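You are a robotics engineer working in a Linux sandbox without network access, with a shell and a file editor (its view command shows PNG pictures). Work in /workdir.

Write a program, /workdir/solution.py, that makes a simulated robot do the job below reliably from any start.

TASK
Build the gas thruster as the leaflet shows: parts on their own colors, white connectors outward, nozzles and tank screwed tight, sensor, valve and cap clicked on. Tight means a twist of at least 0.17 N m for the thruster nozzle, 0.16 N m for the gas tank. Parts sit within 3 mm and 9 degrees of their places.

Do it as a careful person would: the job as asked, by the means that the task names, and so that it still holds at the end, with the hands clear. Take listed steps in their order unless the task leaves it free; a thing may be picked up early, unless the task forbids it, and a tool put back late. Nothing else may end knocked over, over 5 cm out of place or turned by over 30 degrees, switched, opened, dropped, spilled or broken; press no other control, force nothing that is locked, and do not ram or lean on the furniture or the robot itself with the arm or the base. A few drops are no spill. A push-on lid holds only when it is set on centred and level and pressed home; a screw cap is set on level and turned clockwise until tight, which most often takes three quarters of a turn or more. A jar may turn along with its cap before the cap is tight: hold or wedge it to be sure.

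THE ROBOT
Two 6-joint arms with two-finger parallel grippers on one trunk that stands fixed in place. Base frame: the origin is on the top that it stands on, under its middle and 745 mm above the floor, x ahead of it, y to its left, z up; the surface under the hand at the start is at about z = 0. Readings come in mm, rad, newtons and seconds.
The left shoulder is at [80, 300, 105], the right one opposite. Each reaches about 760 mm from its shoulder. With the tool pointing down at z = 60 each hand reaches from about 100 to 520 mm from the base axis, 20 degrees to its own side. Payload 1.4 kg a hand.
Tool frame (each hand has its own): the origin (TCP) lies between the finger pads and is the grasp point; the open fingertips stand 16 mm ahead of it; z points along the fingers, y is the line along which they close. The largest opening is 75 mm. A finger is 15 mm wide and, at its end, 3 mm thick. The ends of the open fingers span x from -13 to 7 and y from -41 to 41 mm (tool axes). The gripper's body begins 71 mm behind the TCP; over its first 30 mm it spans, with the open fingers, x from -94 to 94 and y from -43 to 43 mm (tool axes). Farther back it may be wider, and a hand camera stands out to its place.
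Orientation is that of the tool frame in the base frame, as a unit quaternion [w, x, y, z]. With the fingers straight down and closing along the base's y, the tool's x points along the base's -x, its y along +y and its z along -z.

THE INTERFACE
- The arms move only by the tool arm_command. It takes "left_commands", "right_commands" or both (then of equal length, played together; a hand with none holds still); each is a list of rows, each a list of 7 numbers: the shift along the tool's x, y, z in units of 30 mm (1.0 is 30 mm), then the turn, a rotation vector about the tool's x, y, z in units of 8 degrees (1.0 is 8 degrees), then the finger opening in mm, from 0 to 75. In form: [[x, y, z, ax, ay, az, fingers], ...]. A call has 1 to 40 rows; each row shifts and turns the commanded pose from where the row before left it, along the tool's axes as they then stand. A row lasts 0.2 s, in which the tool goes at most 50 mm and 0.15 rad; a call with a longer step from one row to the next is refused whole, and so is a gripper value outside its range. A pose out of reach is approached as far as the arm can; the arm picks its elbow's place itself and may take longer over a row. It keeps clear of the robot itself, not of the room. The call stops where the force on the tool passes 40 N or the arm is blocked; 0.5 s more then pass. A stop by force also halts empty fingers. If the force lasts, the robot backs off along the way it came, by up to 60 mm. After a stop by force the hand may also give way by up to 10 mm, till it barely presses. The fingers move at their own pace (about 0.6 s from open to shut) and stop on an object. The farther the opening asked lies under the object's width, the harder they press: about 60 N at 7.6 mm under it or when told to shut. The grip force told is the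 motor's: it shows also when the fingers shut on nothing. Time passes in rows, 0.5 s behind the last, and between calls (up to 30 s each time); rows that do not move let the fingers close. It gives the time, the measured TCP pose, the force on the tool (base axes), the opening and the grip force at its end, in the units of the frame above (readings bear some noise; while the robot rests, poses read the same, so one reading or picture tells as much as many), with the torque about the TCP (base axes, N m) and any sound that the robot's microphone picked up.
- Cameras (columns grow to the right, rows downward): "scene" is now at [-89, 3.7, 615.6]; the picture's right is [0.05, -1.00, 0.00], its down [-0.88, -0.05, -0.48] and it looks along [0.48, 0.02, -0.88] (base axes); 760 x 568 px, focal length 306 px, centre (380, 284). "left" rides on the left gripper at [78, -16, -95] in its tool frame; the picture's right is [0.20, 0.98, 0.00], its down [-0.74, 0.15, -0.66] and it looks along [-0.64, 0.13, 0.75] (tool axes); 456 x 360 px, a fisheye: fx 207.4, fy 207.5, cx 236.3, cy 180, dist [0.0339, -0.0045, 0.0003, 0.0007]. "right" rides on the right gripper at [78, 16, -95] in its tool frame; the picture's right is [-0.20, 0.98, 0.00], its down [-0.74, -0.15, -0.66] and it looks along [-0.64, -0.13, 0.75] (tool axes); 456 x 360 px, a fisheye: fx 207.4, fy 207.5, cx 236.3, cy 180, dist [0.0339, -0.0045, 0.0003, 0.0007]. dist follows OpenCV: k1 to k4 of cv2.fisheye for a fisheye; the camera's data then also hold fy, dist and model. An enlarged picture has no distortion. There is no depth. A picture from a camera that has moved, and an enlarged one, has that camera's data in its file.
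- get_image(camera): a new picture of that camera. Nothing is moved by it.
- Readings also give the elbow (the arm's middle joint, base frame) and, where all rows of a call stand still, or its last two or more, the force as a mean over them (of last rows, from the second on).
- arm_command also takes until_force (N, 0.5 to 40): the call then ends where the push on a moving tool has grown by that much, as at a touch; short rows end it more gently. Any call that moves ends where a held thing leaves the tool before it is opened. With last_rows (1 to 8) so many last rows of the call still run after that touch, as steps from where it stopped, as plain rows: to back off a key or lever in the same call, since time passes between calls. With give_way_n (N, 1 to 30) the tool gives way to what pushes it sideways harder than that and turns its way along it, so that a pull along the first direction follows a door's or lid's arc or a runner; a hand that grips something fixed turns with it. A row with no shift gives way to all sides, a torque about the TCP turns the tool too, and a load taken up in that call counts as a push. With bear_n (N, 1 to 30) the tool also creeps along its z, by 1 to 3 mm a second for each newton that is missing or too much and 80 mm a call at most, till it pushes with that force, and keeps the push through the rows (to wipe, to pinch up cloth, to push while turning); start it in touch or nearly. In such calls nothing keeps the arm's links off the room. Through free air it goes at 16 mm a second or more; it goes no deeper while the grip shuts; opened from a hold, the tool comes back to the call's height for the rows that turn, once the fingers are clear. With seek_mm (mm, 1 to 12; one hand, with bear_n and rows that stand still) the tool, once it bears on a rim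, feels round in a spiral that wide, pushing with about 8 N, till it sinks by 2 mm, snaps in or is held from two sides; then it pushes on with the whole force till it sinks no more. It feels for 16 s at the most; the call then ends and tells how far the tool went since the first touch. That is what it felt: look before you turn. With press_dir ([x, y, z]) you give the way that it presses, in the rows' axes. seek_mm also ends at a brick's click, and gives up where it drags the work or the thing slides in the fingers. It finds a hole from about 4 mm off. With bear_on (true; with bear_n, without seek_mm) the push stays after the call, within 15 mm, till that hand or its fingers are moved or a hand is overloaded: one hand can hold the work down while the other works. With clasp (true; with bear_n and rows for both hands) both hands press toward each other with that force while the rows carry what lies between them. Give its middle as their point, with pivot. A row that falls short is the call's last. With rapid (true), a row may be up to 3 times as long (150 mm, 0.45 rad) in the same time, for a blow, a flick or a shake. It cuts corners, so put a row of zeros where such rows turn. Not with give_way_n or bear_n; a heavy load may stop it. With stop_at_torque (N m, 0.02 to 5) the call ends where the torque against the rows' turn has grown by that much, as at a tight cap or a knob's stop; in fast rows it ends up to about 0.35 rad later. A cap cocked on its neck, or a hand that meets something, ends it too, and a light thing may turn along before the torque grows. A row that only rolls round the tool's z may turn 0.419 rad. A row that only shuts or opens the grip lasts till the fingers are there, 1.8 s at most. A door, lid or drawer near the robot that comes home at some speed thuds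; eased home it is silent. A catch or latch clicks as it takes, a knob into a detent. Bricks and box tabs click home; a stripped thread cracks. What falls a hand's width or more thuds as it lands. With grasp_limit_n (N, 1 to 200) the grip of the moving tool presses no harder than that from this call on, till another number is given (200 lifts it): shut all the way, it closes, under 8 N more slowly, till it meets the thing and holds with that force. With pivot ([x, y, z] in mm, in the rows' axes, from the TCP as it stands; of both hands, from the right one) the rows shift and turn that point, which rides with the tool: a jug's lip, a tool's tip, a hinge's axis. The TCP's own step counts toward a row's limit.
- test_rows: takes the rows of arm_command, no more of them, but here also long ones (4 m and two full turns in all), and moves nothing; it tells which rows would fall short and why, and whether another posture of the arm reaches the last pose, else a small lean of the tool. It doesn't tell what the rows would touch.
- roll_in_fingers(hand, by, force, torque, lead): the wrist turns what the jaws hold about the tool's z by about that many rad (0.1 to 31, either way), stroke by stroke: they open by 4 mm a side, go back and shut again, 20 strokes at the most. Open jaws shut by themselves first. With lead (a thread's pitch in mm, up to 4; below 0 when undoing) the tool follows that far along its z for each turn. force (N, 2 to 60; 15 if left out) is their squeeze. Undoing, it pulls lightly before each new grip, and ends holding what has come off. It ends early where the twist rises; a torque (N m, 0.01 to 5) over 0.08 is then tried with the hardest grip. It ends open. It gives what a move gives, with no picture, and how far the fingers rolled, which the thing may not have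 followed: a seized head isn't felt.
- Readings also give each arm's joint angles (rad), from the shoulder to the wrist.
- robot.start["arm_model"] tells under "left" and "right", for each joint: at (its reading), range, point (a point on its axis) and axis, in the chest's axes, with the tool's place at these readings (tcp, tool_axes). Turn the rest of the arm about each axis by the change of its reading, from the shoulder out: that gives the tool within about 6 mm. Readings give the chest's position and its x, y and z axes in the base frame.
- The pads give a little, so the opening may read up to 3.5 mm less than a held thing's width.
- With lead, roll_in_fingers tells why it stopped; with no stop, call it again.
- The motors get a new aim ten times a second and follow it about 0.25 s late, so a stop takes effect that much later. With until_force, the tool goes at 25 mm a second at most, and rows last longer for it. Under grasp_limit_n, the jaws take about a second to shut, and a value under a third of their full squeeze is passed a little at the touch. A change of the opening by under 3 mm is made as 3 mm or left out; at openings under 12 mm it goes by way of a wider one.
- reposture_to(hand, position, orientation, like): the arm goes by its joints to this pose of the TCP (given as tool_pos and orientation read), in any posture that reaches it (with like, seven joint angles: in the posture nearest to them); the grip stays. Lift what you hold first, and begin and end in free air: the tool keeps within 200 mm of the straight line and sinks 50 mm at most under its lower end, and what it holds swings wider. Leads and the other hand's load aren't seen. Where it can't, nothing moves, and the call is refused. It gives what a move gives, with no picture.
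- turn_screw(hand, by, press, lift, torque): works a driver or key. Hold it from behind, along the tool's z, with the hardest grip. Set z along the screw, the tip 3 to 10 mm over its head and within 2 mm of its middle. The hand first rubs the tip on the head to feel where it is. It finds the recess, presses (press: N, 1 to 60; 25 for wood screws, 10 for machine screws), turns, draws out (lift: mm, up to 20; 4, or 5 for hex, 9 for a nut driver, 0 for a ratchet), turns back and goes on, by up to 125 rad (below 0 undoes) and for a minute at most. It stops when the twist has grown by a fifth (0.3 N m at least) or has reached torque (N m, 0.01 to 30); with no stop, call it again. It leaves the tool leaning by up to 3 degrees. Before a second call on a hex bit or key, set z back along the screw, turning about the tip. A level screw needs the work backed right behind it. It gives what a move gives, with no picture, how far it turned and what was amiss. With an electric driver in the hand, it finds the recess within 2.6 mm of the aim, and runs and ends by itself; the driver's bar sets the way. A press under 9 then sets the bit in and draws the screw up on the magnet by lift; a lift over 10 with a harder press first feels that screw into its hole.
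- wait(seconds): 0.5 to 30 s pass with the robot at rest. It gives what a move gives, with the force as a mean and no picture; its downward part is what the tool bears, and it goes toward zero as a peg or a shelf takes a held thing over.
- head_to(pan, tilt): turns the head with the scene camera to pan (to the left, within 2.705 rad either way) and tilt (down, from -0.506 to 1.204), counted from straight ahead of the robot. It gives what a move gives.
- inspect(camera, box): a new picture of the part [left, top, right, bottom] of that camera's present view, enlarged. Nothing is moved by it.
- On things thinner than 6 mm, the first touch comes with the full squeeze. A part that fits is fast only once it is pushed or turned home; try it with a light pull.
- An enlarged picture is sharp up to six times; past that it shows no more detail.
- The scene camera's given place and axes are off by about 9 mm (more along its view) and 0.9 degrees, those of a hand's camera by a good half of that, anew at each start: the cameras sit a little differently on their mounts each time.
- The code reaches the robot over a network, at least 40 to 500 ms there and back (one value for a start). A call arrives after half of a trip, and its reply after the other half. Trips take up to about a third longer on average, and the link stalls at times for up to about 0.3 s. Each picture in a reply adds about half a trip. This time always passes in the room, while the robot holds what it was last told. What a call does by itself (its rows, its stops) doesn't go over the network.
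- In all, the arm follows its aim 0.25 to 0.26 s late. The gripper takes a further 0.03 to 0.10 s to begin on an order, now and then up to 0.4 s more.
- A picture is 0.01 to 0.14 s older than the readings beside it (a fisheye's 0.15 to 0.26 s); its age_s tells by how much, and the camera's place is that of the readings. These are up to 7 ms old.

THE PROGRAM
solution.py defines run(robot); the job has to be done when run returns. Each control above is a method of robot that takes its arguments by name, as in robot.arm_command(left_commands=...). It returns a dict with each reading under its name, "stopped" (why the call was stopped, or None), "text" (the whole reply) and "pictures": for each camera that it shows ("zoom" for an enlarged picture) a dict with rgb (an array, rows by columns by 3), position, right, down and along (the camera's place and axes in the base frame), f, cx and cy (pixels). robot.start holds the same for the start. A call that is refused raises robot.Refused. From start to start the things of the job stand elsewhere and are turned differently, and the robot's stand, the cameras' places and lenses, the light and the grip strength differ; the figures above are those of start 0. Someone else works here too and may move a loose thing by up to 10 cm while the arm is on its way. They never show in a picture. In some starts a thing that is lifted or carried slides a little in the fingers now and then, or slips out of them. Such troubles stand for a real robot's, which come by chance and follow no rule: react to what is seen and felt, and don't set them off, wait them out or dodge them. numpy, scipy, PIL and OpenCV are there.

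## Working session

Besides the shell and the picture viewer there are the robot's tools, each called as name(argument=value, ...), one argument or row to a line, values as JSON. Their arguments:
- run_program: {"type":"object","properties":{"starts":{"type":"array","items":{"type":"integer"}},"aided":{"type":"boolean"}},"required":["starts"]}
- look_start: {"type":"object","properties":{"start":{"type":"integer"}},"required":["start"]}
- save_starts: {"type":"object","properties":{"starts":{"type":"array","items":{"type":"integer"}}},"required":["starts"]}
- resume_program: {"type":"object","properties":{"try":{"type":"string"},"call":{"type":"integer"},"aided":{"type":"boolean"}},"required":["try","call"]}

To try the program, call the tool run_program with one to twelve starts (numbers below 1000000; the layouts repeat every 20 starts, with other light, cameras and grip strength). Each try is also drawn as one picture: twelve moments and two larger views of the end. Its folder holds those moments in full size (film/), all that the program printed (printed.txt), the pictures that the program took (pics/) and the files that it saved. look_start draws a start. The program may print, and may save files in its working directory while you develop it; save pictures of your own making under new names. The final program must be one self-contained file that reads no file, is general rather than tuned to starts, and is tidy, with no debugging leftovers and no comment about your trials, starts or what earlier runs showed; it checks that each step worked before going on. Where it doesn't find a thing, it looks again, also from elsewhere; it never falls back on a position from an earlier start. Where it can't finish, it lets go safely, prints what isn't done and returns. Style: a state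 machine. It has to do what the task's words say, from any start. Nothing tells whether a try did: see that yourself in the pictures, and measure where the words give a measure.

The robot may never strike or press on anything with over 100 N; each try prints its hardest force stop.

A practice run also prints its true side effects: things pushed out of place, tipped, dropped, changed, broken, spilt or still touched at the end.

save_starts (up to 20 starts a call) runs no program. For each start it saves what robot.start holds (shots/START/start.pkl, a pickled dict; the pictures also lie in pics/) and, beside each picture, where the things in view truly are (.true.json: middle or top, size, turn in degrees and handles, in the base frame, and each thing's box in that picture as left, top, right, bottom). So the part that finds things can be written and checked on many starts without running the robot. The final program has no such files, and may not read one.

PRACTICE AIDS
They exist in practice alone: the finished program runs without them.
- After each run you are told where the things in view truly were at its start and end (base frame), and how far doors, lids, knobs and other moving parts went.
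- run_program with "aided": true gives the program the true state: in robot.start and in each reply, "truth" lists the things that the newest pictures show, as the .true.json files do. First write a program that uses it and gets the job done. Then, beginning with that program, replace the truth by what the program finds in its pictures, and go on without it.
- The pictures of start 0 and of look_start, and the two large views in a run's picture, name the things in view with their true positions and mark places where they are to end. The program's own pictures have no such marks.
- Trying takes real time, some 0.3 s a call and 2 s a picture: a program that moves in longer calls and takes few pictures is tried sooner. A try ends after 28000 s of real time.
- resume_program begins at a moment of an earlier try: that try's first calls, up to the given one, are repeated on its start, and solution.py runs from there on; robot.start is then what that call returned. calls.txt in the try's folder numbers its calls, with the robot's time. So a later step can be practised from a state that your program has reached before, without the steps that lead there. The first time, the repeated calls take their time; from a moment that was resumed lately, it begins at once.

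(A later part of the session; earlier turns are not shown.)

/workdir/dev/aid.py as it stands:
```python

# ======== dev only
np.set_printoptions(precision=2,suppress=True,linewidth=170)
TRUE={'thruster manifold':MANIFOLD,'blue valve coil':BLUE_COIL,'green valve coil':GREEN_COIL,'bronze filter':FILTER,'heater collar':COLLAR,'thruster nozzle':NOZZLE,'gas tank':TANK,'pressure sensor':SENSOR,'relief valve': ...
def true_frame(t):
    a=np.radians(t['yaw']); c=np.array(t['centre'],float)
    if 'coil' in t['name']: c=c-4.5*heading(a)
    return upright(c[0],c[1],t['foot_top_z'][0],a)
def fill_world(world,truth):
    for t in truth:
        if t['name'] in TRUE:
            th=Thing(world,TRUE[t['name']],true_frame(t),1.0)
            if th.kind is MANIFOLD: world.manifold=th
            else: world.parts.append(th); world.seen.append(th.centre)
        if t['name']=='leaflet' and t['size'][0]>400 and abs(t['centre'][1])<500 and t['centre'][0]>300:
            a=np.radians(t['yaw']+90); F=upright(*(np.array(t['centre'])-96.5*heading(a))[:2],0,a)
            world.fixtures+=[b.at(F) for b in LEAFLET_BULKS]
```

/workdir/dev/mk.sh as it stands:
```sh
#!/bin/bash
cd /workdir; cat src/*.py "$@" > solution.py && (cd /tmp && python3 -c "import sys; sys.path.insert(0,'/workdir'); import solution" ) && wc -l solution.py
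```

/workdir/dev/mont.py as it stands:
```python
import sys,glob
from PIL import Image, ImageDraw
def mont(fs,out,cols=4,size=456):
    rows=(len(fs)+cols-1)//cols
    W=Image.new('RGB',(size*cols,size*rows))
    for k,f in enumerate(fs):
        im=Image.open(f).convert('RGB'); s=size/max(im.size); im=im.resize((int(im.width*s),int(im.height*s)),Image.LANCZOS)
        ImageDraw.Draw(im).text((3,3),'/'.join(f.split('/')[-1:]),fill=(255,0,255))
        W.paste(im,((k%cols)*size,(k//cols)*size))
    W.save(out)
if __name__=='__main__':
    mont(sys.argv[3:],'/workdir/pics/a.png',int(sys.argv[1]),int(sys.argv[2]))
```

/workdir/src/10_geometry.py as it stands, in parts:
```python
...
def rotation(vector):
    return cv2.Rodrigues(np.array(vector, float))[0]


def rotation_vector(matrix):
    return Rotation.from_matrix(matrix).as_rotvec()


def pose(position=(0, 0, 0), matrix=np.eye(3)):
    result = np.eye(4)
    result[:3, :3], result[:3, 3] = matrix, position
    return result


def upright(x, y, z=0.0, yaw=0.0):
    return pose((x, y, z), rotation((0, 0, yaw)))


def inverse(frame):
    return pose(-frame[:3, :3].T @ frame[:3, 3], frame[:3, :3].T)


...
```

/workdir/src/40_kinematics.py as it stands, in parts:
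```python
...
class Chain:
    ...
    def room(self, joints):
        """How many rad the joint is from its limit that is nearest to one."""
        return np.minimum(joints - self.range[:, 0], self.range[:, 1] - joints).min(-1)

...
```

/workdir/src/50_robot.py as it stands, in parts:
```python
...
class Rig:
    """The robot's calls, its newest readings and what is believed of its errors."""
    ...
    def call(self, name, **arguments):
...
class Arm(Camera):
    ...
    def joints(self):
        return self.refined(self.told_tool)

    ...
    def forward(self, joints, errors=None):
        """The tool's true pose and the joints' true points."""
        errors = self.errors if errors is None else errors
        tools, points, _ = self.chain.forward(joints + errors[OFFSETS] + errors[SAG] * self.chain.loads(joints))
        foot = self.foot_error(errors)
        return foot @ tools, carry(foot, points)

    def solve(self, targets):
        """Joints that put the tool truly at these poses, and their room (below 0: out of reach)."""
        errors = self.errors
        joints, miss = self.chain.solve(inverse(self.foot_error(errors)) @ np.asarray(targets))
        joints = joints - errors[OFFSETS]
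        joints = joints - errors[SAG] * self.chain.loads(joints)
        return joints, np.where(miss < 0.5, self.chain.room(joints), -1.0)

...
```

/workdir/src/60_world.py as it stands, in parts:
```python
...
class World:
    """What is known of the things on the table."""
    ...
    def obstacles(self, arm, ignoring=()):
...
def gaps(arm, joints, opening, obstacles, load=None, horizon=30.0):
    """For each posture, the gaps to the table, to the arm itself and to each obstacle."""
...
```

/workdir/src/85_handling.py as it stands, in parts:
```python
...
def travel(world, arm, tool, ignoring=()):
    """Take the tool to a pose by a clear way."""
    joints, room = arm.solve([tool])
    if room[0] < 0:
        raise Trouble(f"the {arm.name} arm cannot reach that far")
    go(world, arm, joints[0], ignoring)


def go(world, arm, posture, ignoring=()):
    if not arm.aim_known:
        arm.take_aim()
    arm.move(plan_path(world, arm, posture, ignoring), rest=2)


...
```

```bash
cd /workdir; tail -n +10 runs/012_start2/log.txt | grep -v "\* arm_command {'bear_n': 5, 'press_dir': [^}]*} None {}" | cut -c1-200 | head -120
```

```text
[20 40s] ==  blue coil 0 180 180 0.0
[22 44s] check left blue coil s0.91 n115 moved [-0.25 -0.28  0.17] local [ 0.08 -0.08 -0.47 -0.04  0.01  0.5 ]
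[31 58s] load blue coil s0.73 n74 gap 23.4 at [-1.33 -0.33 20.51] change [-0.53 -0.32  0.31 -0.15 -0.25 -0.44]
[33 64s] check left manifold s0.96 n201 moved [-0.04 -0.05 -0.01] local [-0.51 -0.32  0.14  0.04  0.08 -0.18]
[34 64s] load blue coil s0.82 n82 gap 23.4 at [-1.09 -0.3  20.56] change [ 0.24  0.03  0.05  0.1   0.39 -0.04]
[35 67s] slid foot [-1.07  0.35 34.98] lean [ 0.06 -0.06] yaw 0.1 F [1.4, -0.7, 0.5] T [0.02, 0.02, -0.06] gap 23.4
[40 74s] settled foot [ 0.88  0.4  33.94] lean [-0.42  0.03] yaw -0.1 F [-0.1, 1.6, -1.8] T [-0.03, -0.02, 0.02] gap 23.4
[41 76s] pressed foot [-0.68  0.45 23.56] lean [-0.33  0.1 ] yaw -0.1 F [0.4, 0.3, 2.9] T [-0.11, -0.01, 0.02] gap 23.4
[42 78s] opened foot [-0.52  0.38 21.97] lean [-0.26  0.  ] yaw -0.3 F [-0.4, -0.8, 0.3] T [0.05, 0.01, 0.02] gap 32.4
[45 82s] seen 0.9714285714285714 [-0.21  0.18  0.09  0.11  0.25  0.1 ] [([137.0, 121.0, 26.0], 114.0, 0, [14.0, 38.0])]
[45 82s] ==  nozzle 0 345 0 119.99999999999999
[47 86s] check left nozzle s0.79 n144 moved [0.08 0.17 0.  ] local [ 0.16  0.05 -0.28  0.16  0.06 -0.01]
[56 100s] load nozzle s0.67 n77 gap 21.8 at [ 0.1  -0.3  19.08] change [-0.25 -0.34 -0.05 -0.07  0.19 -0.  ]
[58 105s] check left manifold s0.95 n243 moved [-0.04 -0.04  0.  ] local [-0.37 -0.2   0.2   0.12 -0.01 -0.08]
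[59 105s] load nozzle s0.65 n74 gap 21.8 at [-0.01 -0.24 19.38] change [-0.11  0.06  0.29  0.02 -0.07  0.  ]
[60 108s] slid foot [-0.8   1.11 11.18] lean [0.07 0.08] yaw -0.0 F [0.7, -0.9, -0.7] T [0.04, 0.03, -0.05] gap 21.8
[65 115s] settled foot [-0.54  0.03 10.78] lean [0.25 0.26] yaw -0.2 F [-0.6, 0.9, -0.6] T [-0.03, 0.01, 0.03] gap 21.8
[66 117s] pressed foot [0.71 0.66 3.89] lean [0.07 0.08] yaw -0.0 F [-0.2, -2.6, 4.1] T [0.09, -0.17, -0.02] gap 21.8
[67 120s] turn 15 foot [ 0.67 -0.26  3.85] lean [-0.32  0.42] yaw -14.5 F [0.8, -1.0, 7.2] T [0.05, 0.0, 0.04] gap 21.8
[68 122s] turn 29 foot [ 0.64 -0.28  3.81] lean [-0.36  0.42] yaw -29.4 F [1.3, -1.6, 6.6] T [0.07, 0.13, 0.06] gap 21.8
[69 124s] turn 44 foot [ 0.44 -0.3   3.7 ] lean [-0.3   0.43] yaw -44.3 F [-0.4, -0.8, 7.8] T [0.03, 0.15, 0.06] gap 21.8
[70 127s] turn 59 foot [0.44 0.4  3.57] lean [-0.12  0.53] yaw -59.2 F [-1.3, -1.0, 8.0] T [0.0, 0.08, 0.07] gap 21.8
[71 129s] turn 74 foot [0.25 0.22 3.5 ] lean [0.11 0.69] yaw -73.9 F [-1.4, -0.5, 6.4] T [0.0, -0.02, 0.07] gap 21.8
[72 132s] turn 89 foot [0.01 0.08 3.48] lean [0.37 0.54] yaw -89.0 F [-0.7, 0.3, 7.5] T [-0.14, 0.08, 0.06] gap 21.8
[73 134s] turn 105 foot [-0.05  0.3   3.23] lean [0.1  0.23] yaw -104.8 F [0.6, 0.6, 8.1] T [0.01, 0.21, -0.1] gap 21.8
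[74 136s] turn 119 foot [0.   0.62 3.21] lean [0.29 0.12] yaw -119.3 F [-0.8, 0.9, 7.1] T [-0.3, 0.05, 0.0] gap 21.4
[78 144s]    truth [('manifold', [204.0, 79.0, 24.0], -66.0, 0, [0.0, 47.0]), ('r nozzle', [138.0, 118.0, 59.0], -167.0, 0, [42.0, 76.0])]
[81 149s] regripped foot [ 0.35 -0.02  2.78] lean [0.29 0.15] yaw -0.0 F [0.2, 2.6, 1.7] T [-0.1, 0.03, -0.02] gap 22.2
[82 152s] turn 134 foot [ 0.53 -0.26  2.43] lean [-0.05  0.24] yaw -14.4 F [1.7, -1.8, 6.6] T [-0.02, 0.18, 0.04] gap 22.2
[83 154s] turn 149 foot [ 0.39 -0.31  2.37] lean [0.01 0.1 ] yaw -29.2 F [0.7, -0.6, 6.5] T [-0.01, 0.15, 0.07] gap 22.2
[84 156s] turn 164 foot [ 0.3  -0.28  2.27] lean [-0.08  0.19] yaw -44.5 F [1.2, -2.5, 8.2] T [-0.04, 0.06, 0.04] gap 22.2
[85 159s] turn 179 foot [ 0.28 -0.12  2.23] lean [-0.17  0.19] yaw -59.2 F [-0.1, -0.6, 8.0] T [-0.09, 0.06, 0.07] gap 22.2
[86 161s] turn 194 foot [ 0.1  -0.15  2.13] lean [-0.3   0.11] yaw -74.3 F [0.7, -0.6, 7.2] T [0.1, 0.15, 0.06] gap 22.2
[87 164s] turn 208 foot [-0.01  0.32  1.95] lean [-0.12  0.28] yaw -89.1 F [-1.2, -0.1, 6.3] T [0.03, 0.01, 0.05] gap 22.2
[88 166s] turn 224 foot [-0.03  0.53  1.81] lean [-0.01  0.04] yaw -104.2 F [-1.6, 0.1, 7.8] T [-0.15, 0.06, 0.07] gap 22.2
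[89 169s] turn 239 foot [-0.02  0.49  1.68] lean [-0.33 -0.09] yaw -119.5 F [-1.0, 0.8, 7.2] T [-0.13, 0.12, 0.03] gap 22.2
[93 177s]    truth [('manifold', [204.0, 79.0, 24.0], -66.0, 0, [0.0, 47.0]), ('r nozzle', [138.0, 118.0, 59.0], 72.0, 0, [42.0, 76.0])]
[96 182s] regripped foot [1.06 0.51 1.19] lean [0.18 0.11] yaw -0.0 F [0.1, -1.3, 1.4] T [0.05, 0.0, 0.02] gap 22.6
[97 184s] turn 253 foot [ 1.18 -0.3   0.74] lean [-0.27  0.19] yaw -14.2 F [1.5, -2.1, 6.8] T [0.1, 0.07, 0.09] gap 22.6
[98 187s] turn 268 foot [ 1.19 -0.21  0.61] lean [-0.47  0.3 ] yaw -29.0 F [-0.8, -0.1, 7.8] T [-0.03, -0.04, 0.08] gap 22.6
[99 189s] turn 283 foot [ 0.96 -0.27  0.51] lean [-0.3   0.43] yaw -44.2 F [-0.9, -1.6, 7.0] T [-0.11, -0.05, -0.02] gap 22.6
[100 191s] turn 298 foot [ 0.75 -0.46  0.55] lean [-0.37  0.35] yaw -59.1 F [0.7, -1.1, 7.7] T [-0.05, 0.24, 0.07] gap 22.6
[101 194s] turn 312 foot [ 0.36 -0.23  0.48] lean [-0.05  0.51] yaw -73.7 F [-0.3, 1.0, 7.9] T [-0.12, -0.07, 0.09] gap 22.6
[102 196s] turn 328 foot [ 0.2  -0.11  0.36] lean [-0.17  0.43] yaw -89.0 F [-0.6, -0.8, 8.1] T [0.25, 0.28, 0.07] gap 22.6
[103 198s] turn 343 foot [0.19 0.7  0.05] lean [0.01 0.3 ] yaw -104.3 F [-0.8, -1.3, 7.6] T [0.25, 0.15, 0.08] gap 22.6
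[104 201s] turn 358 foot [0.09 1.13 0.01] lean [-0.11  0.01] yaw -119.6 F [-0.1, 0.0, 6.7] T [0.13, 0.08, 0.05] gap 22.6
[108 208s]    truth [('manifold', [204.0, 79.0, 24.0], -66.0, 0, [0.0, 47.0]), ('r nozzle', [139.0, 118.0, 58.0], -47.0, 0, [41.0, 75.0])]
[112 215s] regripped foot [-0.16  0.51 -0.22] lean [0.21 0.01] yaw -0.0 F [-1.6, 1.1, -0.5] T [0.04, -0.06, -0.06] gap 21.4
[113 217s] turn 373 foot [ 0.01 -0.17 -0.69] lean [ 0.24 -0.05] yaw -14.2 F [2.3, -1.3, 7.7] T [-0.1, 0.17, 0.06] gap 21.4
[114 220s] turn 387 foot [ 0.14 -0.01 -0.82] lean [-0.11  0.09] yaw -29.1 F [0.0, -1.9, 7.8] T [0.18, -0.1, 0.07] gap 21.4
[115 222s] turn 402 foot [ 0.05  0.42 -1.22] lean [-0.09  0.08] yaw -44.0 F [-0.4, -1.0, 7.2] T [-0.03, -0.19, 0.05] gap 21.4
[116 224s] turn 418 foot [ 0.49  1.01 -1.08] lean [-0.21 -0.03] yaw -59.2 F [-2.6, 3.4, 4.5] T [0.0, -0.01, 0.12] gap 21.4
[117 227s] turn 432 foot [ 0.44  0.46 -1.16] lean [-0.33  0.  ] yaw -73.9 F [-0.4, -1.7, 8.1] T [0.14, 0.12, 0.05] gap 21.4
[118 229s] turn 447 foot [ 0.51  0.56 -1.16] lean [-0.22  0.07] yaw -88.9 F [-0.2, 0.3, 7.4] T [-0.15, 0.0, 0.08] gap 21.4
[119 232s] turn 463 foot [ 0.53  0.74 -1.2 ] lean [-0.23 -0.09] yaw -104.2 F [-0.4, -0.3, 6.5] T [-0.17, 0.12, 0.05] gap 21.4
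[120 234s] turn 477 foot [ 0.58  1.14 -1.43] lean [-0.32 -0.25] yaw -119.0 F [-0.2, 0.9, 6.8] T [-0.24, 0.12, 0.02] gap 21.4
[124 242s]    truth [('manifold', [204.0, 79.0, 24.0], -66.0, 0, [0.0, 47.0]), ('r nozzle', [139.0, 118.0, 58.0], -163.0, 0, [41.0, 75.0])]
[128 248s] regripped foot [ 0.34  0.69 -1.2 ] lean [-0.04  0.04] yaw -0.0 F [2.5, -2.1, 1.5] T [0.09, 0.21, 0.01] gap 22.6
[129 250s] turn 492 foot [ 0.55  0.44 -1.65] lean [-0.5   0.15] yaw -14.5 F [1.8, -0.9, 5.8] T [-0.01, 0.14, 0.09] gap 22.6
[130 253s] turn 507 foot [ 0.46  0.42 -1.9 ] lean [-0.35  0.19] yaw -29.6 F [1.8, -1.7, 7.3] T [0.0, 0.19, 0.05] gap 22.6
[131 255s] turn 521 foot [ 0.56  0.85 -1.89] lean [-0.42  0.21] yaw -43.7 F [0.5, -3.0, 9.5] T [0.03, 0.11, 0.11] gap 22.6
[132 258s] turn 537 foot [ 0.32  0.45 -1.74] lean [-0.38  0.35] yaw -59.3 F [0.0, -1.2, 6.1] T [0.08, 0.05, 0.05] gap 22.6
[133 260s] turn 551 foot [ 0.38  0.55 -2.02] lean [-0.34  0.37] yaw -74.1 F [0.3, -1.1, 7.3] T [0.0, 0.13, 0.06] gap 22.6
[134 262s] turn 567 foot [ 0.3   0.74 -1.93] lean [-0.48  0.33] yaw -89.2 F [0.2, -1.0, 7.5] T [0.07, 0.19, 0.03] gap 22.6
[135 265s] turn 582 foot [ 0.69  1.48 -2.13] lean [-0.41  0.3 ] yaw -104.3 F [-1.4, 1.0, 7.4] T [-0.05, 0.13, 0.06] gap 22.6
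[136 267s] turn 597 foot [ 0.58  1.52 -2.24] lean [-0.3   0.32] yaw -119.2 F [-2.3, -3.6, 8.4] T [0.07, 0.13, 0.09] gap 22.6
[140 275s]    truth [('manifold', [204.0, 79.0, 24.0], -66.0, 0, [0.0, 47.0]), ('r nozzle', [139.0, 118.0, 58.0], 77.0, 0, [41.0, 75.0])]
[142 279s] regripped foot [ 1.28  0.73 -2.32] lean [ 0.14 -0.14] yaw -0.0 F [-1.1, 0.1, -0.7] T [0.04, -0.14, 0.03] gap 22.6
[143 281s] turn 611 foot [ 1.33 -0.18 -2.77] lean [0.22 0.06] yaw -14.0 F [0.2, -2.3, 7.2] T [0.15, -0.08, 0.08] gap 22.6
[144 284s] turn 626 foot [ 1.16 -0.55 -2.91] lean [-0.23  0.2 ] yaw -29.4 F [-0.3, -0.2, 7.7] T [-0.04, 0.09, 0.1] gap 22.6
[145 286s] turn 641 foot [ 0.95 -0.42 -3.01] lean [-0.19  0.2 ] yaw -44.1 F [-0.8, -0.1, 6.9] T [-0.05, 0.03, 0.02] gap 22.6
[146 288s] turn 656 foot [ 0.74 -0.45 -3.05] lean [-0.04  0.28] yaw -59.0 F [-0.2, -1.5, 8.5] T [-0.17, -0.04, 0.05] gap 22.6
[147 291s] turn 671 foot [ 0.54 -0.41 -3.13] lean [-0.09  0.4 ] yaw -74.1 F [-0.6, 0.7, 6.7] T [-0.24, -0.14, 0.06] gap 22.6
[148 293s] turn 686 foot [ 0.31 -0.15 -3.24] lean [0.03 0.33] yaw -89.1 F [-1.5, 0.1, 7.8] T [0.11, 0.06, 0.1] gap 22.6
[149 296s] turn 701 foot [ 0.09  0.05 -3.06] lean [0.11 0.23] yaw -104.3 F [-0.4, -0.4, 7.4] T [0.1, 0.08, 0.07] gap 22.6
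[150 298s] turn 716 foot [-0.03  0.43 -3.28] lean [0.13 0.1 ] yaw -119.6 F [-1.9, -0.3, 10.1] T [0.05, 0.16, 0.02] gap 22.6
[154 305s]    truth [('manifold', [204.0, 79.0, 24.0], -66.0, 0, [0.0, 47.0]), ('r nozzle', [139.0, 118.0, 57.0], -41.0, 0, [40.0, 74.0])]
[156 309s] regripped foot [ 0.56  1.16 -2.89] lean [0.06 0.08] yaw -0.0 F [-0.3, 0.1, 0.4] T [-0.03, 0.01, -0.01] gap 21.4
[157 312s] turn 730 foot [ 0.7   0.55 -3.26] lean [-0.    0.02] yaw -13.6 F [0.2, -1.4, 7.0] T [-0.1, -0.13, 0.08] gap 21.4
[158 314s] turn 745 foot [ 0.76  0.45 -3.5 ] lean [-0.11  0.09] yaw -28.7 F [0.0, -1.1, 7.4] T [0.01, 0.07, 0.15] gap 21.4
[159 316s] turn 759 foot [ 0.68  0.48 -3.49] lean [-0.19  0.2 ] yaw -43.3 F [-0.6, -1.2, 6.7] T [0.1, -0.05, 0.2] gap 21.4
[160 319s] turn 774 foot [ 0.81  0.6  -3.74] lean [-0.06  0.17] yaw -58.0 F [0.3, -0.8, 10.1] T [-0.37, -0.03, 0.15] gap 21.4
[161 321s] turn 789 foot [ 0.83  1.03 -3.72] lean [-0.27  0.22] yaw -73.4 F [-0.9, 0.2, 7.7] T [0.0, -0.06, 0.16] gap 21.4
[162 324s] turn 804 foot [ 0.88  1.41 -3.62] lean [-0.12  0.28] yaw -87.9 F [-2.2, 0.0, 8.2] T [-0.45, -0.07, 0.13] gap 21.4
[163 326s] turn 819 foot [ 0.97  1.7  -3.64] lean [0.1  0.24] yaw -103.3 F [-1.3, -0.6, 8.0] T [-0.48, 0.02, 0.16] gap 21.4
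[164 328s] turn 835 foot [ 0.98  1.7  -3.69] lean [-0.26 -0.  ] yaw -118.5 F [-1.2, -0.6, 8.1] T [0.03, 0.3, 0.15] gap 21.4
[168 336s]    truth [('manifold', [205.0, 79.0, 24.0], -66.0, 0, [0.0, 47.0]), ('r nozzle', [139.0, 118.0, 57.0], -161.0, 0, [40.0, 74.0])]
[170 340s] regripped foot [ 2.03  1.4  -4.38] lean [0.17 0.12] yaw 0.3 F [-1.7, 2.3, 0.4] T [0.03, -0.08, 0.01] gap 23.0
[171 342s] turn 847 foot [ 1.54  0.45 -4.5 ] lean [-0.27  0.2 ] yaw -12.1 F [0.7, -2.7, 8.3] T [0.04, -0.02, 0.39] gap 23.0
[172 344s] opened foot [ 3.34  0.29 -8.52] lean [-0.3   0.31] yaw -14.2 F [0.2, -0.4, 2.3] T [0.04, 0.03, 0.08] gap 32.4
[175 348s] seen 0.767782770560315 [ 1.63  0.76  1.78  0.28  0.01 -0.  ] [([139.0, 118.0, 57.0], -173.0, 0, [40.0, 74.0])]
[175 348s] ==  blue coil 12 180 180 0.0
[177 355s] check left blue coil s0.84 n107 moved [-0.16 -0.3   0.04] local [-0.09 -0.18 -0.04 -0.31  0.49  0.12]
[186 369s] load blue coil s0.71 n71 gap 23.4 at [ 3.05 -0.35 20.1 ] change [-1.07 -0.31 -0.39 -0.31  0.83 -0.57]
[188 376s] check left manifold s0.69 n335 moved [ 0.81 -0.98 -0.19] local [-0.58  0.81  0.62  0.43  0.29 -0.09]
[189 376s] load blue coil s0.72 n72 gap 23.4 at [ 2.81 -0.23 20.46] change [-0.24  0.12  0.36 -0.14 -1.35 -0.23]
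[190 379s] slid foot [ 0.21  0.69 34.74] lean [-0.33  0.03] yaw -0.3 F [0.6, 2.2, -0.8] T [0.0, 0.01, -0.01] gap 23.4
[191 380s] settled foot [-0.28  0.14 34.8 ] lean [-0.04 -0.21] yaw -0.0 F [0.2, -0.7, 0.0] T [0.01, -0.02, 0.01] gap 23.4
[192 382s] pressed foot [-0.16 -0.55 22.33] lean [0.28 0.13] yaw -0.0 F [-2.2, 2.3, -0.2] T [-0.04, -0.03, 0.0] gap 23.4
[193 384s] opened foot [-0.25 -0.28 22.32] lean [0.27 0.14] yaw -0.1 F [-0.7, -1.0, 0.3] T [0.02, 0.06, 0.02] gap 32.4
[196 388s] seen 0.97871678545603 [-0.12  1.21 -0.3  -0.14  0.09  1.45] [([218.0, 158.0, 26.0], 116.0, 0, [14.0, 38.0])]
[196 388s] ==  nozzle 0 0 90 150.0
[198 392s] check left nozzle s0.81 n148 moved [0.07 0.23 0.  ] local [ 0.02  0.1   0.04  0.08 -0.08 -0.01]
[207 407s] load nozzle s0.71 n86 gap 22.6 at [-1.61 -0.27 17.47] change [-0.33 -0.37 -0.7   0.01 -0.03  0.  ]
[209 410s] check left manifold s0.91 n494 moved [ 0.03  0.23 -0.1 ] local [ 0.11  0.25  0.37  0.08  0.02 -0.08]
[210 410s] load nozzle s0.85 n104 gap 22.6 at [-1.53 -0.18 17.37] change [ 0.09  0.09 -0.1  -0.04 -0.1  -0.  ]
[211 414s] slid foot [-0.89  1.27 10.86] lean [ 0.09 -0.46] yaw -0.1 F [-0.6, 0.8, -1.0] T [0.0, 0.0, -0.02] gap 22.6
[216 421s] settled foot [-0.07  0.68 10.21] lean [0.06 0.01] yaw -0.0 F [1.2, -0.5, -0.1] T [0.0, 0.02, 0.03] gap 22.6
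[217 423s] pressed foot [ 0.47 -0.03  3.65] lean [-0.22  0.3 ] yaw -0.0 F [1.5, -0.1, 4.9] T [0.28, 0.15, 0.01] gap 22.6
[218 425s] turn 14 foot [ 0.04 -0.17  3.38] lean [-0.31  0.59] yaw -14.2 F [1.5, -0.4, 8.4] T [0.18, 0.05, 0.09] gap 22.6
[219 428s] turn 29 foot [ 0.45 -0.07  3.39] lean [-0.47  0.84] yaw -29.2 F [2.0, -2.7, 9.7] T [0.41, 0.09, 0.15] gap 22.6
[220 430s] turn 44 foot [ 0.02 -0.19  3.29] lean [-0.4   1.16] yaw -44.4 F [-0.6, 0.6, 7.4] T [0.23, -0.02, 0.03] gap 22.6
[221 432s] turn 59 foot [-0.1  -0.01  3.46] lean [0.03 1.07] yaw -59.4 F [0.4, 0.1, 6.3] T [0.1, -0.07, 0.05] gap 22.6
[222 435s] turn 74 foot [-0.17 -0.03  3.28] lean [0.35 1.12] yaw -74.5 F [1.4, -0.7, 9.3] T [0.03, -0.15, 0.04] gap 22.6
[223 437s] turn 90 foot [-0.16 -0.12  3.29] lean [0.57 0.87] yaw -89.6 F [1.0, -0.8, 8.6] T [-0.04, -0.07, 0.07] gap 22.6
[224 440s] turn 105 foot [-0.36 -0.08  3.25] lean [0.73 0.57] yaw -104.6 F [0.2, -1.0, 7.4] T [-0.07, -0.26, 0.06] gap 22.6
[225 442s] turn 119 foot [-0.16  0.21  3.17] lean [0.78 0.35] yaw -119.2 F [0.6, -2.1, 7.8] T [-0.07, -0.03, 0.07] gap 22.6
[229 449s]    truth [('manifold', [205.0, 80.0, 24.0], -66.0, 0, [0.0, 47.0]), ('r nozzle', [220.0, 154.0, 59.0], -95.0, 0, [42.0, 76.0])]
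[233 456s] regripped foot [1.29 0.05 3.24] lean [0.19 0.11] yaw -0.0 F [-1.4, 1.0, -0.6] T [0.04, 0.02, 0.02] gap 21.4
[234 458s] turn 133 foot [ 0.73 -0.41  2.72] lean [0.36 0.86] yaw -14.1 F [-0.5, 0.4, 6.9] T [0.49, 0.24, 0.02] gap 21.4
```

```bash
cd /workdir; tail -n +10 runs/012_start2/log.txt | grep -v "\* arm_command {'bear_n': 5, 'press_dir': [^}]*} None {}" | cut -c1-170 | tail -n +121 | awk '/truth/ || NR>44' | head -50; R=runs/012_start2; ls $R/o_* | tail -5; tail -3 runs/012_start10/log.txt | cut -c1-200
```

```text
[245 483s]    truth [('manifold', [205.0, 80.0, 24.0], -66.0, 0, [0.0, 47.0]), ('r nozzle', [220.0, 154.0, 59.0], 152.0, 0, [42.0, 76.0])]
[260 515s]    truth [('manifold', [206.0, 80.0, 24.0], -66.0, 0, [0.0, 47.0]), ('r nozzle', [221.0, 155.0, 58.0], 32.0, 0, [41.0, 75.0])]
[274 546s]    truth [('manifold', [206.0, 80.0, 24.0], -66.0, 0, [0.0, 47.0]), ('r nozzle', [221.0, 155.0, 58.0], -84.0, 0, [41.0, 75.0])]
[290 579s]    truth [('manifold', [206.0, 80.0, 24.0], -66.0, 0, [0.0, 47.0]), ('r nozzle', [221.0, 155.0, 58.0], 153.0, 0, [41.0, 75.0])]
[300 600s] turn 682 foot [-2.71  9.98 -1.3 ] lean [-0.91 -1.35] yaw -86.1 F [0.8, 0.1, 8.2] T [0.16, 0.27, 0.53] gap 21.1
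[301 602s] turn 697 foot [-1.13  9.59 -1.35] lean [-1.7  -0.88] yaw -101.8 F [0.9, -0.8, 7.5] T [0.15, 0.39, 0.47] gap 21.1
[302 605s] turn 712 foot [ 0.73 10.9  -1.53] lean [-2.14 -0.53] yaw -116.3 F [1.1, -2.9, 8.1] T [0.46, 0.31, 0.57] gap 21.1
[306 612s]    truth [('manifold', [162.0, 98.0, 24.0], -100.0, 0, [0.0, 47.0]), ('r nozzle', [216.0, 151.0, 57.0], 19.0, 0, [40.0, 74.0])]
[309 618s] regripped foot [ 0.17 -0.06 -1.56] lean [0.01 0.37] yaw -0.6 F [-1.8, -0.5, 0.0] T [-0.01, -0.08, -0.03] gap 22.6
[310 620s] turn 725 foot [-0.39 -0.91 -1.56] lean [0.3  0.99] yaw -13.7 F [1.1, -2.2, 6.4] T [0.55, 0.11, 0.08] gap 22.6
[311 622s] turn 740 foot [-0.54 -1.7  -1.78] lean [0.24 1.  ] yaw -28.6 F [-0.4, -0.8, 8.2] T [0.51, 0.03, 0.17] gap 22.6
[312 625s] turn 755 foot [-0.93 -2.31 -1.7 ] lean [0.46 1.  ] yaw -43.6 F [-1.1, -0.9, 8.4] T [0.49, -0.28, 0.12] gap 22.6
[313 627s] turn 770 foot [-1.22 -0.17 -1.88] lean [0.8  0.39] yaw -58.6 F [1.0, -3.2, 10.9] T [0.2, -0.26, 0.16] gap 22.6
[314 630s] turn 784 foot [-2.39  1.14 -2.01] lean [0.71 0.04] yaw -72.7 F [0.2, -0.6, 8.3] T [0.15, -0.15, 0.3] gap 22.6
[315 632s] turn 799 foot [-1.85  3.69 -2.16] lean [ 0.64 -0.63] yaw -87.9 F [-0.7, -1.1, 8.7] T [0.14, -0.33, 0.22] gap 22.6
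[316 635s] turn 814 foot [-2.23  4.02 -2.14] lean [ 0.26 -0.98] yaw -102.5 F [-2.6, -0.7, 8.3] T [0.01, -0.41, 0.26] gap 22.6
[317 637s] turn 829 foot [-0.7   7.11 -2.18] lean [-0.16 -1.35] yaw -117.4 F [-2.4, -0.2, 6.6] T [-0.14, -0.43, 0.24] gap 22.6
[321 644s]    truth [('manifold', [131.0, 133.0, 24.0], -129.0, 0, [0.0, 47.0]), ('r nozzle', [204.0, 153.0, 57.0], -101.0, 0, [40.0, 74.0])]
[325 654s] regripped foot [ 2.98  7.06 -1.62] lean [-0.86 -1.65] yaw -0.3 F [3.0, 0.6, 4.8] T [0.05, 0.02, -0.02] gap 0.0
[326 656s] turn 842 foot [ 2.58  5.4  -1.78] lean [-0.93 -0.15] yaw -14.0 F [4.9, 0.4, 9.4] T [-0.1, 0.24, 0.09] gap 0.0
[327 658s] turn 857 foot [ 2.73  2.44 -1.83] lean [-0.88  0.54] yaw -29.0 F [5.4, 0.4, 10.3] T [0.01, 0.31, 0.13] gap 0.0
[328 661s] turn 873 foot [ 3.08 -0.58 -1.46] lean [-0.87  1.48] yaw -44.3 F [3.3, -0.2, 6.3] T [0.07, 0.24, 0.09] gap 0.0
[329 663s] turn 888 foot [ 2.58 -2.8  -1.5 ] lean [-0.69  2.15] yaw -59.3 F [3.1, -1.1, 6.3] T [0.11, 0.21, 0.08] gap 0.0
[330 666s] turn 904 foot [ -4.23   5.56 -11.82] lean [1.42 0.25] yaw -75.2 F [2.8, -1.0, 4.6] T [-0.06, 0.12, 0.11] gap 0.0
[331 668s] turn 918 foot [ -7.85   1.42 -12.06] lean [2.37 0.83] yaw -89.7 F [4.2, -4.8, 7.5] T [0.02, 0.09, 0.1] gap 0.0
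[332 670s] turn 933 foot [-12.51  -2.13 -11.9 ] lean [3.13 1.08] yaw -104.9 F [2.3, -4.5, 6.6] T [0.09, 0.16, 0.13] gap 0.0
[333 673s] turn 948 foot [-16.69  -1.98 -12.48] lean [ 4.38 -0.05] yaw -119.9 F [0.8, -4.5, 8.4] T [0.08, 0.12, 0.15] gap 0.0
[337 680s]    truth [('manifold', [115.0, 143.0, 24.0], -123.0, 0, [0.0, 47.0])]
[341 687s] regripped foot [  1.54  -1.64 -11.89] lean [-0.49  0.7 ] yaw 0.2 F [-0.7, -0.7, 0.6] T [-0.01, 0.01, 0.07] gap 0.0
[342 688s] opened foot [  1.12  -1.85 -11.91] lean [-0.62  0.61] yaw 0.1 F [0.0, 0.7, -0.9] T [-0.04, 0.01, 0.01] gap 32.0
[345 692s] seen 0.0002897256051353981 [-0.13  0.15 -0.4  -0.19 -0.17 -0.  ] []
[345 692s] ==  cap 0 105 285 0.0
[347 699s] check left cap s0.87 n91 moved [ 0.08  0.31 -0.  ] local [ 0.16  0.38  0.53 -0.02 -0.14 -0.03]
[356 713s] load cap s0.98 n56 gap 16.8 at [-0.81 -0.26 17.95] change [ 0.49 -0.31 -1.72  0.05  0.43  0.  ]
[358 718s] check FAILED manifold the manifold is not where it was
runs/012_start2/o_0210.jpg
runs/012_start2/o_0345.jpg
runs/012_start2/o_0347.jpg
runs/012_start2/o_0356.jpg
runs/012_start2/o_0358.jpg
[194 303s] no way green coil
[194 303s] ==  green coil 0 180 180 0.0
[196 310s] check left green coil s0.83 n106 moved [0.3  0.09 0.07] local [ 0.03  0.02 -0.32 -0.39 -0.73  0.2 ]
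```

```bash
cd /workdir; grep -E "^\[(29[0-9]|28[0-9]) " runs/012_start2/log.txt | grep -v "\* arm" | cut -c1-170; tail -8 runs/012_start10/calls.txt | cut -c1-300; python3 dev/mont.py 4 400 runs/012_start10/o_0196.jpg runs/012_start2/o_0356.jpg runs/012_start10/o_0054.jpg runs/012_start10/o_0194.jpg runs/012_start2/pics/*{290,306,321}*.png runs/012_start10/film/* 2>&1 | tail -1; ls runs/012_start2/pics | head -100 | tr '\n' ' '
```

```text
[280 557s] turn 506 foot [ 0.44  0.26 -1.72] lean [-0.37  0.8 ] yaw -29.3 F [1.2, 1.1, 9.0] T [0.03, 0.06, 0.07] gap 21.4
[281 560s] turn 521 foot [ 0.31  0.46 -1.53] lean [-0.12  0.98] yaw -44.4 F [0.4, 1.3, 9.5] T [-0.04, -0.11, 0.08] gap 21.4
[282 562s] turn 536 foot [ 0.74  0.84 -1.67] lean [-0.36  0.8 ] yaw -59.4 F [1.3, 1.9, 8.6] T [-0.22, -0.03, 0.08] gap 21.4
[283 564s] turn 551 foot [ 0.64  1.05 -1.77] lean [0.01 0.82] yaw -74.7 F [0.5, 0.3, 8.9] T [-0.12, 0.06, 0.03] gap 21.4
[284 567s] turn 566 foot [ 0.99  1.05 -1.65] lean [0.04 0.64] yaw -89.2 F [0.4, 0.1, 7.4] T [-0.1, 0.08, 0.06] gap 21.4
[285 569s] turn 581 foot [ 1.16  0.93 -2.  ] lean [0.23 0.32] yaw -104.3 F [0.5, 1.3, 8.2] T [-0.2, -0.06, 0.07] gap 21.4
[286 572s] turn 596 foot [ 1.68  0.96 -2.14] lean [0.1 0.6] yaw -119.2 F [0.8, -2.0, 8.0] T [0.06, -0.05, 0.07] gap 21.4
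[290 579s]    truth [('manifold', [206.0, 80.0, 24.0], -66.0, 0, [0.0, 47.0]), ('r nozzle', [221.0, 155.0, 58.0], 153.0, 0, [41.0, 75.0])]
[294 586s] regripped foot [ 0.35 -0.48 -2.36] lean [-0.24  0.19] yaw 0.1 F [0.4, -0.9, 0.3] T [0.04, 0.08, 0.01] gap 23.0
[295 588s] turn 608 foot [ 0.06 -0.18 -2.67] lean [-0.54  0.54] yaw -11.9 F [0.6, 0.4, 8.9] T [0.27, -0.09, 0.42] gap 23.0
[296 591s] turn 622 foot [-0.85  1.2  -2.3 ] lean [-0.14  0.43] yaw -26.4 F [-1.3, 2.6, 7.4] T [0.26, -0.13, 0.47] gap 23.0
[297 593s] turn 638 foot [-3.8   5.81 -2.25] lean [ 0.27 -0.36] yaw -42.0 F [-1.0, 1.4, 9.1] T [0.31, 0.04, 0.39] gap 21.8
[298 595s] turn 652 foot [-4.09  8.98 -1.83] lean [ 0.3  -0.94] yaw -56.4 F [0.1, 1.2, 8.7] T [0.12, 0.1, 0.49] gap 21.8
[299 598s] turn 668 foot [-3.26 11.66 -1.36] lean [-0.16 -1.85] yaw -71.9 F [-1.0, 2.9, 8.5] T [-0.03, 0.05, 0.39] gap 21.4
196 309.9 s inspect
197 310.8 s arm_command
198 311.8 s arm_command
199 312.6 s arm_command
200 316.4 s arm_command
201 320.2 s arm_command
202 324.0 s arm_command
203 325.2 s arm_command
FileNotFoundError: [Errno 2] No such file or directory: 'runs/012_start2/pics/*290*.png'
000_left.json 000_left.png 000_right.json 000_right.png 000_scene.json 000_scene.png 007_zoom.json 007_zoom.png 010_zoom.json 010_zoom.png 012_zoom.json 012_zoom.png 015_zoom.json 015_zoom.png 017_zoom.json 017_zoom.png 020_zoom.json 020_zoom.png 023_zoom.json 023_zoom.png 025_zoom.json 025_zoom.png 028_zoom.json 028_zoom.png 039_zoom.json 039_zoom.png 042_zoom.json 042_zoom.png 043_zoom.json 043_zoom.png 057_zoom.json 057_zoom.png 059_zoom.json 059_zoom.png 071_zoom.json 071_zoom.png 073_zoom.json 073_zoom.png 074_zoom.json 074_zoom.png 099_zoom.json 099_zoom.png 117_zoom.json 117_zoom.png 135_zoom.json 135_zoom.png 154_zoom.json 154_zoom.png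 172_zoom.json 172_zoom.png 188_zoom.json 188_zoom.png 204_zoom.json 204_zoom.png 211_zoom.json 211_zoom.png 214_zoom.json 214_zoom.png 223_zoom.json 223_zoom.png 226_zoom.json 226_zoom.png 227_zoom.json 227_zoom.png 234_zoom.json 234_zoom.png 236_zoom.json 236_zoom.png 246_zoom.json 246_zoom.png 248_zoom.json 248_zoom.png 249_zoom.json 249_zoom.png 270_zoom.json 270_zoom.png 287_zoom.json 287_zoom.png 303_zoom.json 303_zoom.png 319_zoom.json 319_zoom.png 336_zoom.json 336_zoom.png 353_zoom.json 353_zoom.png 369_zoom.json 369_zoom.png 386_zoom.json 386_zoom.png 394_zoom.json 394_zoom.png 396_zoom.json 396_zoom.png 406_zoom.json 406_zoom.png 408_zoom.json 408_zoom.png 
```

```bash
cd /workdir; python3 dev/mont.py 3 520 runs/012_start10/o_0196.jpg runs/012_start2/o_0356.jpg runs/012_start10/o_0057.jpg runs/012_start10/o_0194.jpg $(ls runs/012_start10/film/* | tail -2); ls runs/012_start10/film/
```

```text
00_0s.png
01_18s.png
02_47s.png
03_65s.png
04_82s.png
05_107s.png
06_127s.png
07_159s.png
08_188s.png
09_224s.png
10_277s.png
11_325s.png
```

View /workdir/pics/a.png

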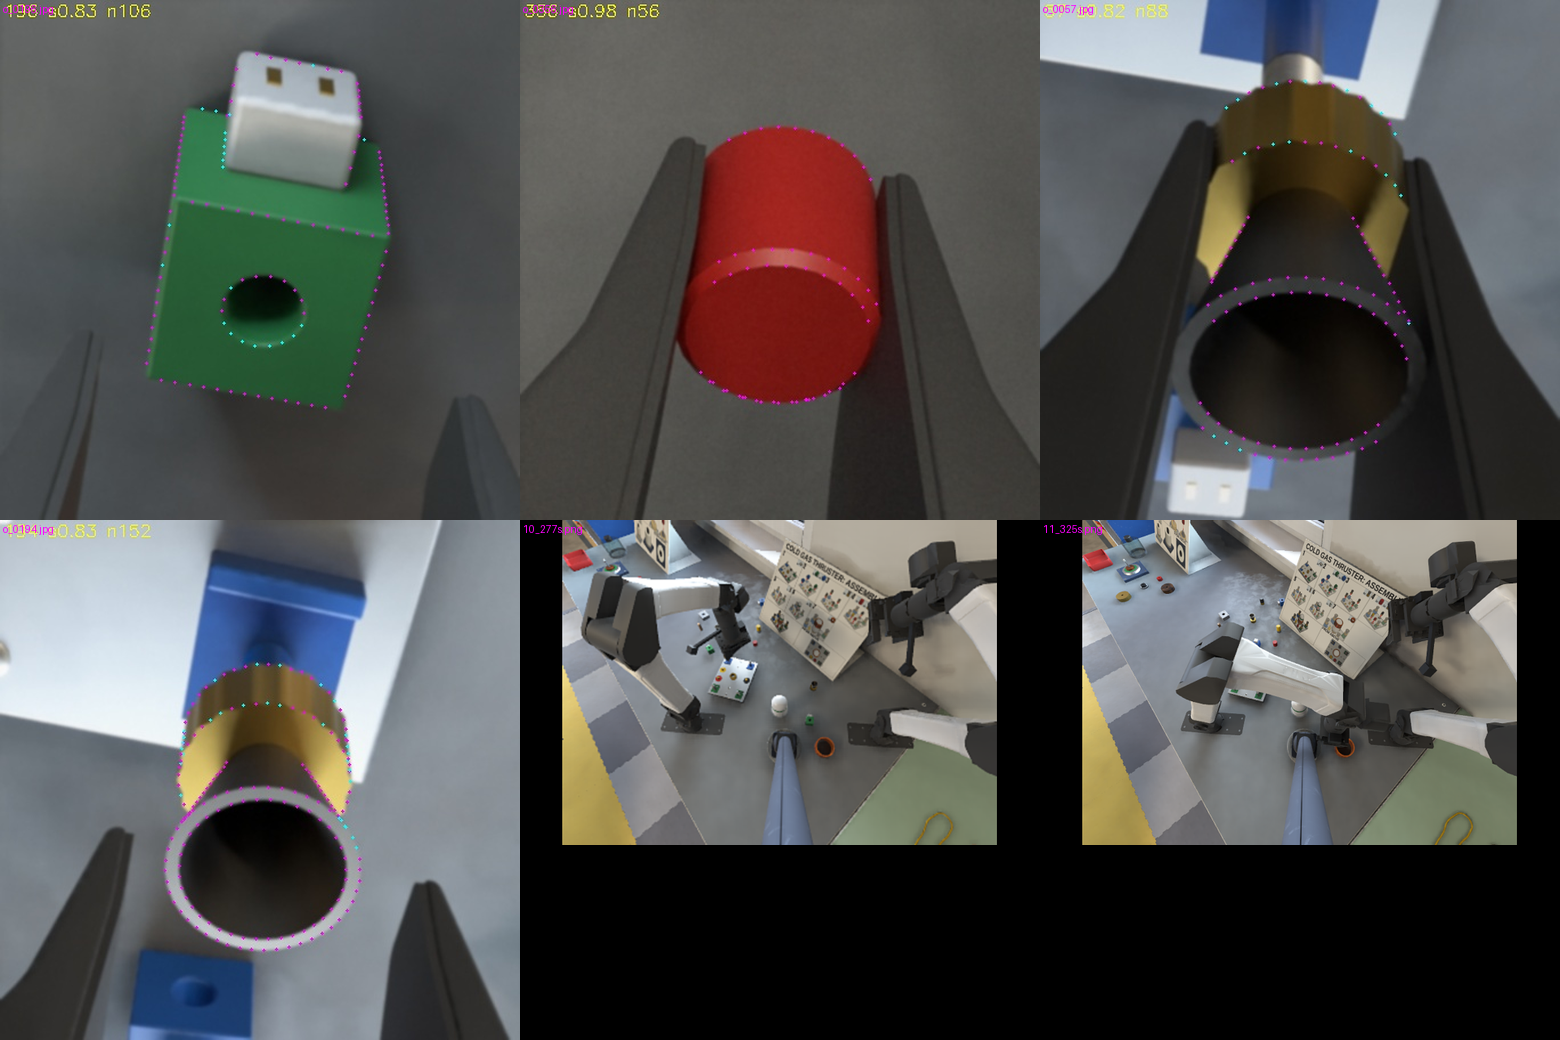

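```bash
cd /workdir; cat dev/e7.py dev/self0.py | cut -c1-260; ls runs; python3 - <<'E'
import glob,pickle
for f in glob.glob('runs/*/*.pkl'): print(f)
E
```

```text
def run(robot):
    import pickle
    rig=Rig(robot); arm=rig.arms[1]; rng=np.random.default_rng(0); out=[]
    arm.take_aim(); print(arm.aim_known)
    arm.move(arm.line(pose((330,-300,130),np.diag([-1.,1,-1])),25)); t0=arm.chain.forward(arm.aim)[0]
    while len(out)<260:
        r=rng.uniform(90,330); az=rng.uniform(-.3,.3); z=rng.uniform(20,230)
        R=rotation((0,0,az))@np.diag([-1.,1,-1])@rotation((0,0,rng.uniform(-1.9,1.9)*rng.choice([.3,1])))@rotation((0,-np.radians(rng.choice([-30,-15,0,0,0,15,30,45])),0))
        T=pose(arm.chain.foot+r*heading(az)+z*UP,R); q,miss=arm.chain.solve(T[None])
        if miss[0]>.5 or arm.chain.room(q[0])<.03: continue
        g=gaps(arm,q,30,[],horizon=99)[0]
        if not -35<g[1]<45 or g[0]<0: continue
        s=inverse(t0)@T
        rep=rig.call('test_rows',right_commands=[[*(s[:3,3]/30).tolist(),*(np.degrees(rotation_vector(s[:3,:3]))/8).tolist(),30]])
        out.append((T,q[0],g[1],rep['text']))
    pickle.dump(out,open('self.pkl','wb'))
exec(open('/workdir/dev/lib.py').read())
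O=pickle.load(open('runs/009_start0/self.pkl','rb'))
ok=np.array(['every row is in reach' in t for *_,t in O]); g=np.array([o[2] for o in O])
for lo in range(-35,45,5):
    k=(g>=lo)&(g<lo+5); print(lo,k.sum(),ok[k].sum())
for T,q,gg,t in [o for o,k in zip(O,ok) if not k and o[2]>0][:8]: print(round(gg),q,t[:260].replace('\n',' '))
class R: start=pickle.load(open('shots/0/start.pkl','rb'))
rig=Rig(R); arm=rig.arms[1]; rig.belief.mean[:]=0
Q=np.array([o[1] for o in O]); Bl=arm_balls(arm,Q,30)
print('---')
for i in np.argsort(g):
    if g[i]<-12 or g[i]>24 or (ok[i] and g[i]>6): continue
    b=Bl[i]; own=np.vstack([arm.chain.foot+[[0,0,35],[0,0,105]],b[:7,:3]]); large=np.flatnonzero(b[:,3]>5)[9:]
    d=np.linalg.norm(b[large,None,:3]-own,axis=-1)-b[large,3:]-OWN_RADII; a,c=np.unravel_index(d.argmin(),d.shape)
    rel=lambda p:(round(np.hypot(*(p-arm.chain.foot)[:2])),round(p[2]))
    print(ok[i],round(d.min()),'ball',large[a]-len(b),'own',c,'cam',rel(b[-1,:3]),'tcp',rel(O[i][0][:3,3]),Q[i][1:],O[i][3].split('short by')[-1][:9] if not ok[i] else '')
002_start0
003_start0
004_start0
005_start0
006_start0
006_start12
006_start26
007_start0
008_start0
009_start0
010_start2
011_start2
012_start10
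012_start2
runs/006_start26/log.pkl
runs/008_start0/log.pkl
runs/006_start12/log.pkl
runs/003_start0/log.pkl
runs/006_start0/log.pkl
runs/009_start0/self.pkl
runs/007_start0/fr.pkl
runs/007_start0/log.pkl
runs/004_start0/log.pkl
runs/005_start0/log.pkl
```

```bash
cd /workdir; cat > dev/e11.py <<'E'
def run(robot):
    rig=Rig(robot); world=World(rig); rng=np.random.default_rng(0); out=[]
    for a in rig.arms: go(world,a,np.array([a.joints[0],-.4,1.9,1.2,np.pi/2,0]))
    arm=rig.arms[0]; rig.belief.mean[:]=0
    travel(world,arm,pose((200,20,150),np.diag([-1.,1,-1]))@upright(0,0,0,1.1)); t0=arm.chain.forward(arm.aim)[0]
    obs=world.obstacles(arm)
    while len(out)<330:
        p=np.array([rng.uniform(-120,220),rng.uniform(-260,170),rng.uniform(20,130)]); az=math.atan2(p[1]-300,p[0]-80)
        R=rotation((0,0,az))@np.diag([-1.,1,-1])@rotation((0,0,rng.uniform(-1.9,1.9)))@rotation((0,-np.radians(rng.choice([-15,0,0,0,15,30,45])),0))
        T=pose(p,R); q,miss=arm.chain.solve(T[None])
        if miss[0]>.5 or arm.chain.room(q[0])<.03: continue
        g=gaps(arm,q,30,obs,horizon=150)[0]
        if not -10<g[2:].min()<90 or g[:2].min()<2: continue
        s=inverse(t0)@T
        rep=rig.call('test_rows',left_commands=[[*(s[:3,3]/30).tolist(),*(np.degrees(rotation_vector(s[:3,:3]))/8).tolist(),30]])
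        out.append((T,q[0],g,rep['text']))
    pickle.dump((out,rig.arms[1].joints,t0),open('self.pkl','wb'))
E
dev/mk.sh dev/aid.py dev/trace.py dev/e11.py
```

```text
1448 solution.py
```

run_program(
  starts=[0],
  aided=true,
)

```text
start 0: the program ran to its end; ended at 39 s after 335 calls; force stops 0; side effects: none; picture: runs/013_start0/film.png
truly, at the start (base frame, mm): thruster manifold middle [353.0, 74.0, 24.0], turned -91.0 degrees; blue valve coil middle [364.0, 248.0, 12.0], turned 1.0 degrees; blue valve coil middle [210.0, 10.0, 12.0], turned 163.0 degrees; green valve coil middle [465.0, 48.0, 12.0], turned 161.0 degrees; green valve coil middle [270.0, -259.0, 12.0], turned 58.0 degrees; bronze filter middle [425.0, 430.0, 18.0], turned -13.0 degrees; heater collar middle [441.0, -151.0, 14.0], turned -121.0 degrees; thruster nozzle middle [317.0, 300.0, 17.0], turned -169.0 degrees; thruster nozzle middle [245.0, 369.0, 17.0], turned 15.0 degrees; thruster nozzle middle [160.0, -58.0, 17.0], turned -139.0 degrees; thruster nozzle middle [424.0, -313.0, 17.0], turned -108.0 degrees; gas tank middle [155.0, -185.0, 49.0], turned 10.0 degrees; pressure sensor middle [482.0, 146.0, 17.0], turned 150.0 degrees; relief valve middle [380.0, 190.0, 14.0], turned -137.0 degrees; fill port cap middle [304.0, -82.0, 10.0], turned -146.0 degrees; leaflet middle [620.0, 101.0, 133.0], turned -89.0 degrees
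truly, at the end (base frame, mm): thruster manifold middle [353.0, 74.0, 24.0], turned -91.0 degrees; blue valve coil middle [364.0, 248.0, 12.0], turned 1.0 degrees; blue valve coil middle [210.0, 10.0, 12.0], turned 163.0 degrees; green valve coil middle [465.0, 48.0, 12.0], turned 161.0 degrees; green valve coil middle [270.0, -259.0, 12.0], turned 58.0 degrees; bronze filter middle [425.0, 430.0, 18.0], turned -13.0 degrees; heater collar middle [441.0, -151.0, 14.0], turned -121.0 degrees; thruster nozzle middle [317.0, 300.0, 17.0], turned -169.0 degrees; thruster nozzle middle [245.0, 369.0, 17.0], turned 15.0 degrees; thruster nozzle middle [160.0, -58.0, 17.0], turned -139.0 degrees; thruster nozzle middle [424.0, -313.0, 17.0], turned -108.0 degrees; gas tank middle [155.0, -185.0, 49.0], turned 10.0 degrees; pressure sensor middle [482.0, 146.0, 17.0], turned 150.0 degrees; relief valve middle [380.0, 190.0, 14.0], turned -137.0 degrees; fill port cap middle [304.0, -82.0, 10.0], turned -146.0 degrees; yellow plug middle [293.0, -638.0, 7.0], turned -90.0 degrees
```

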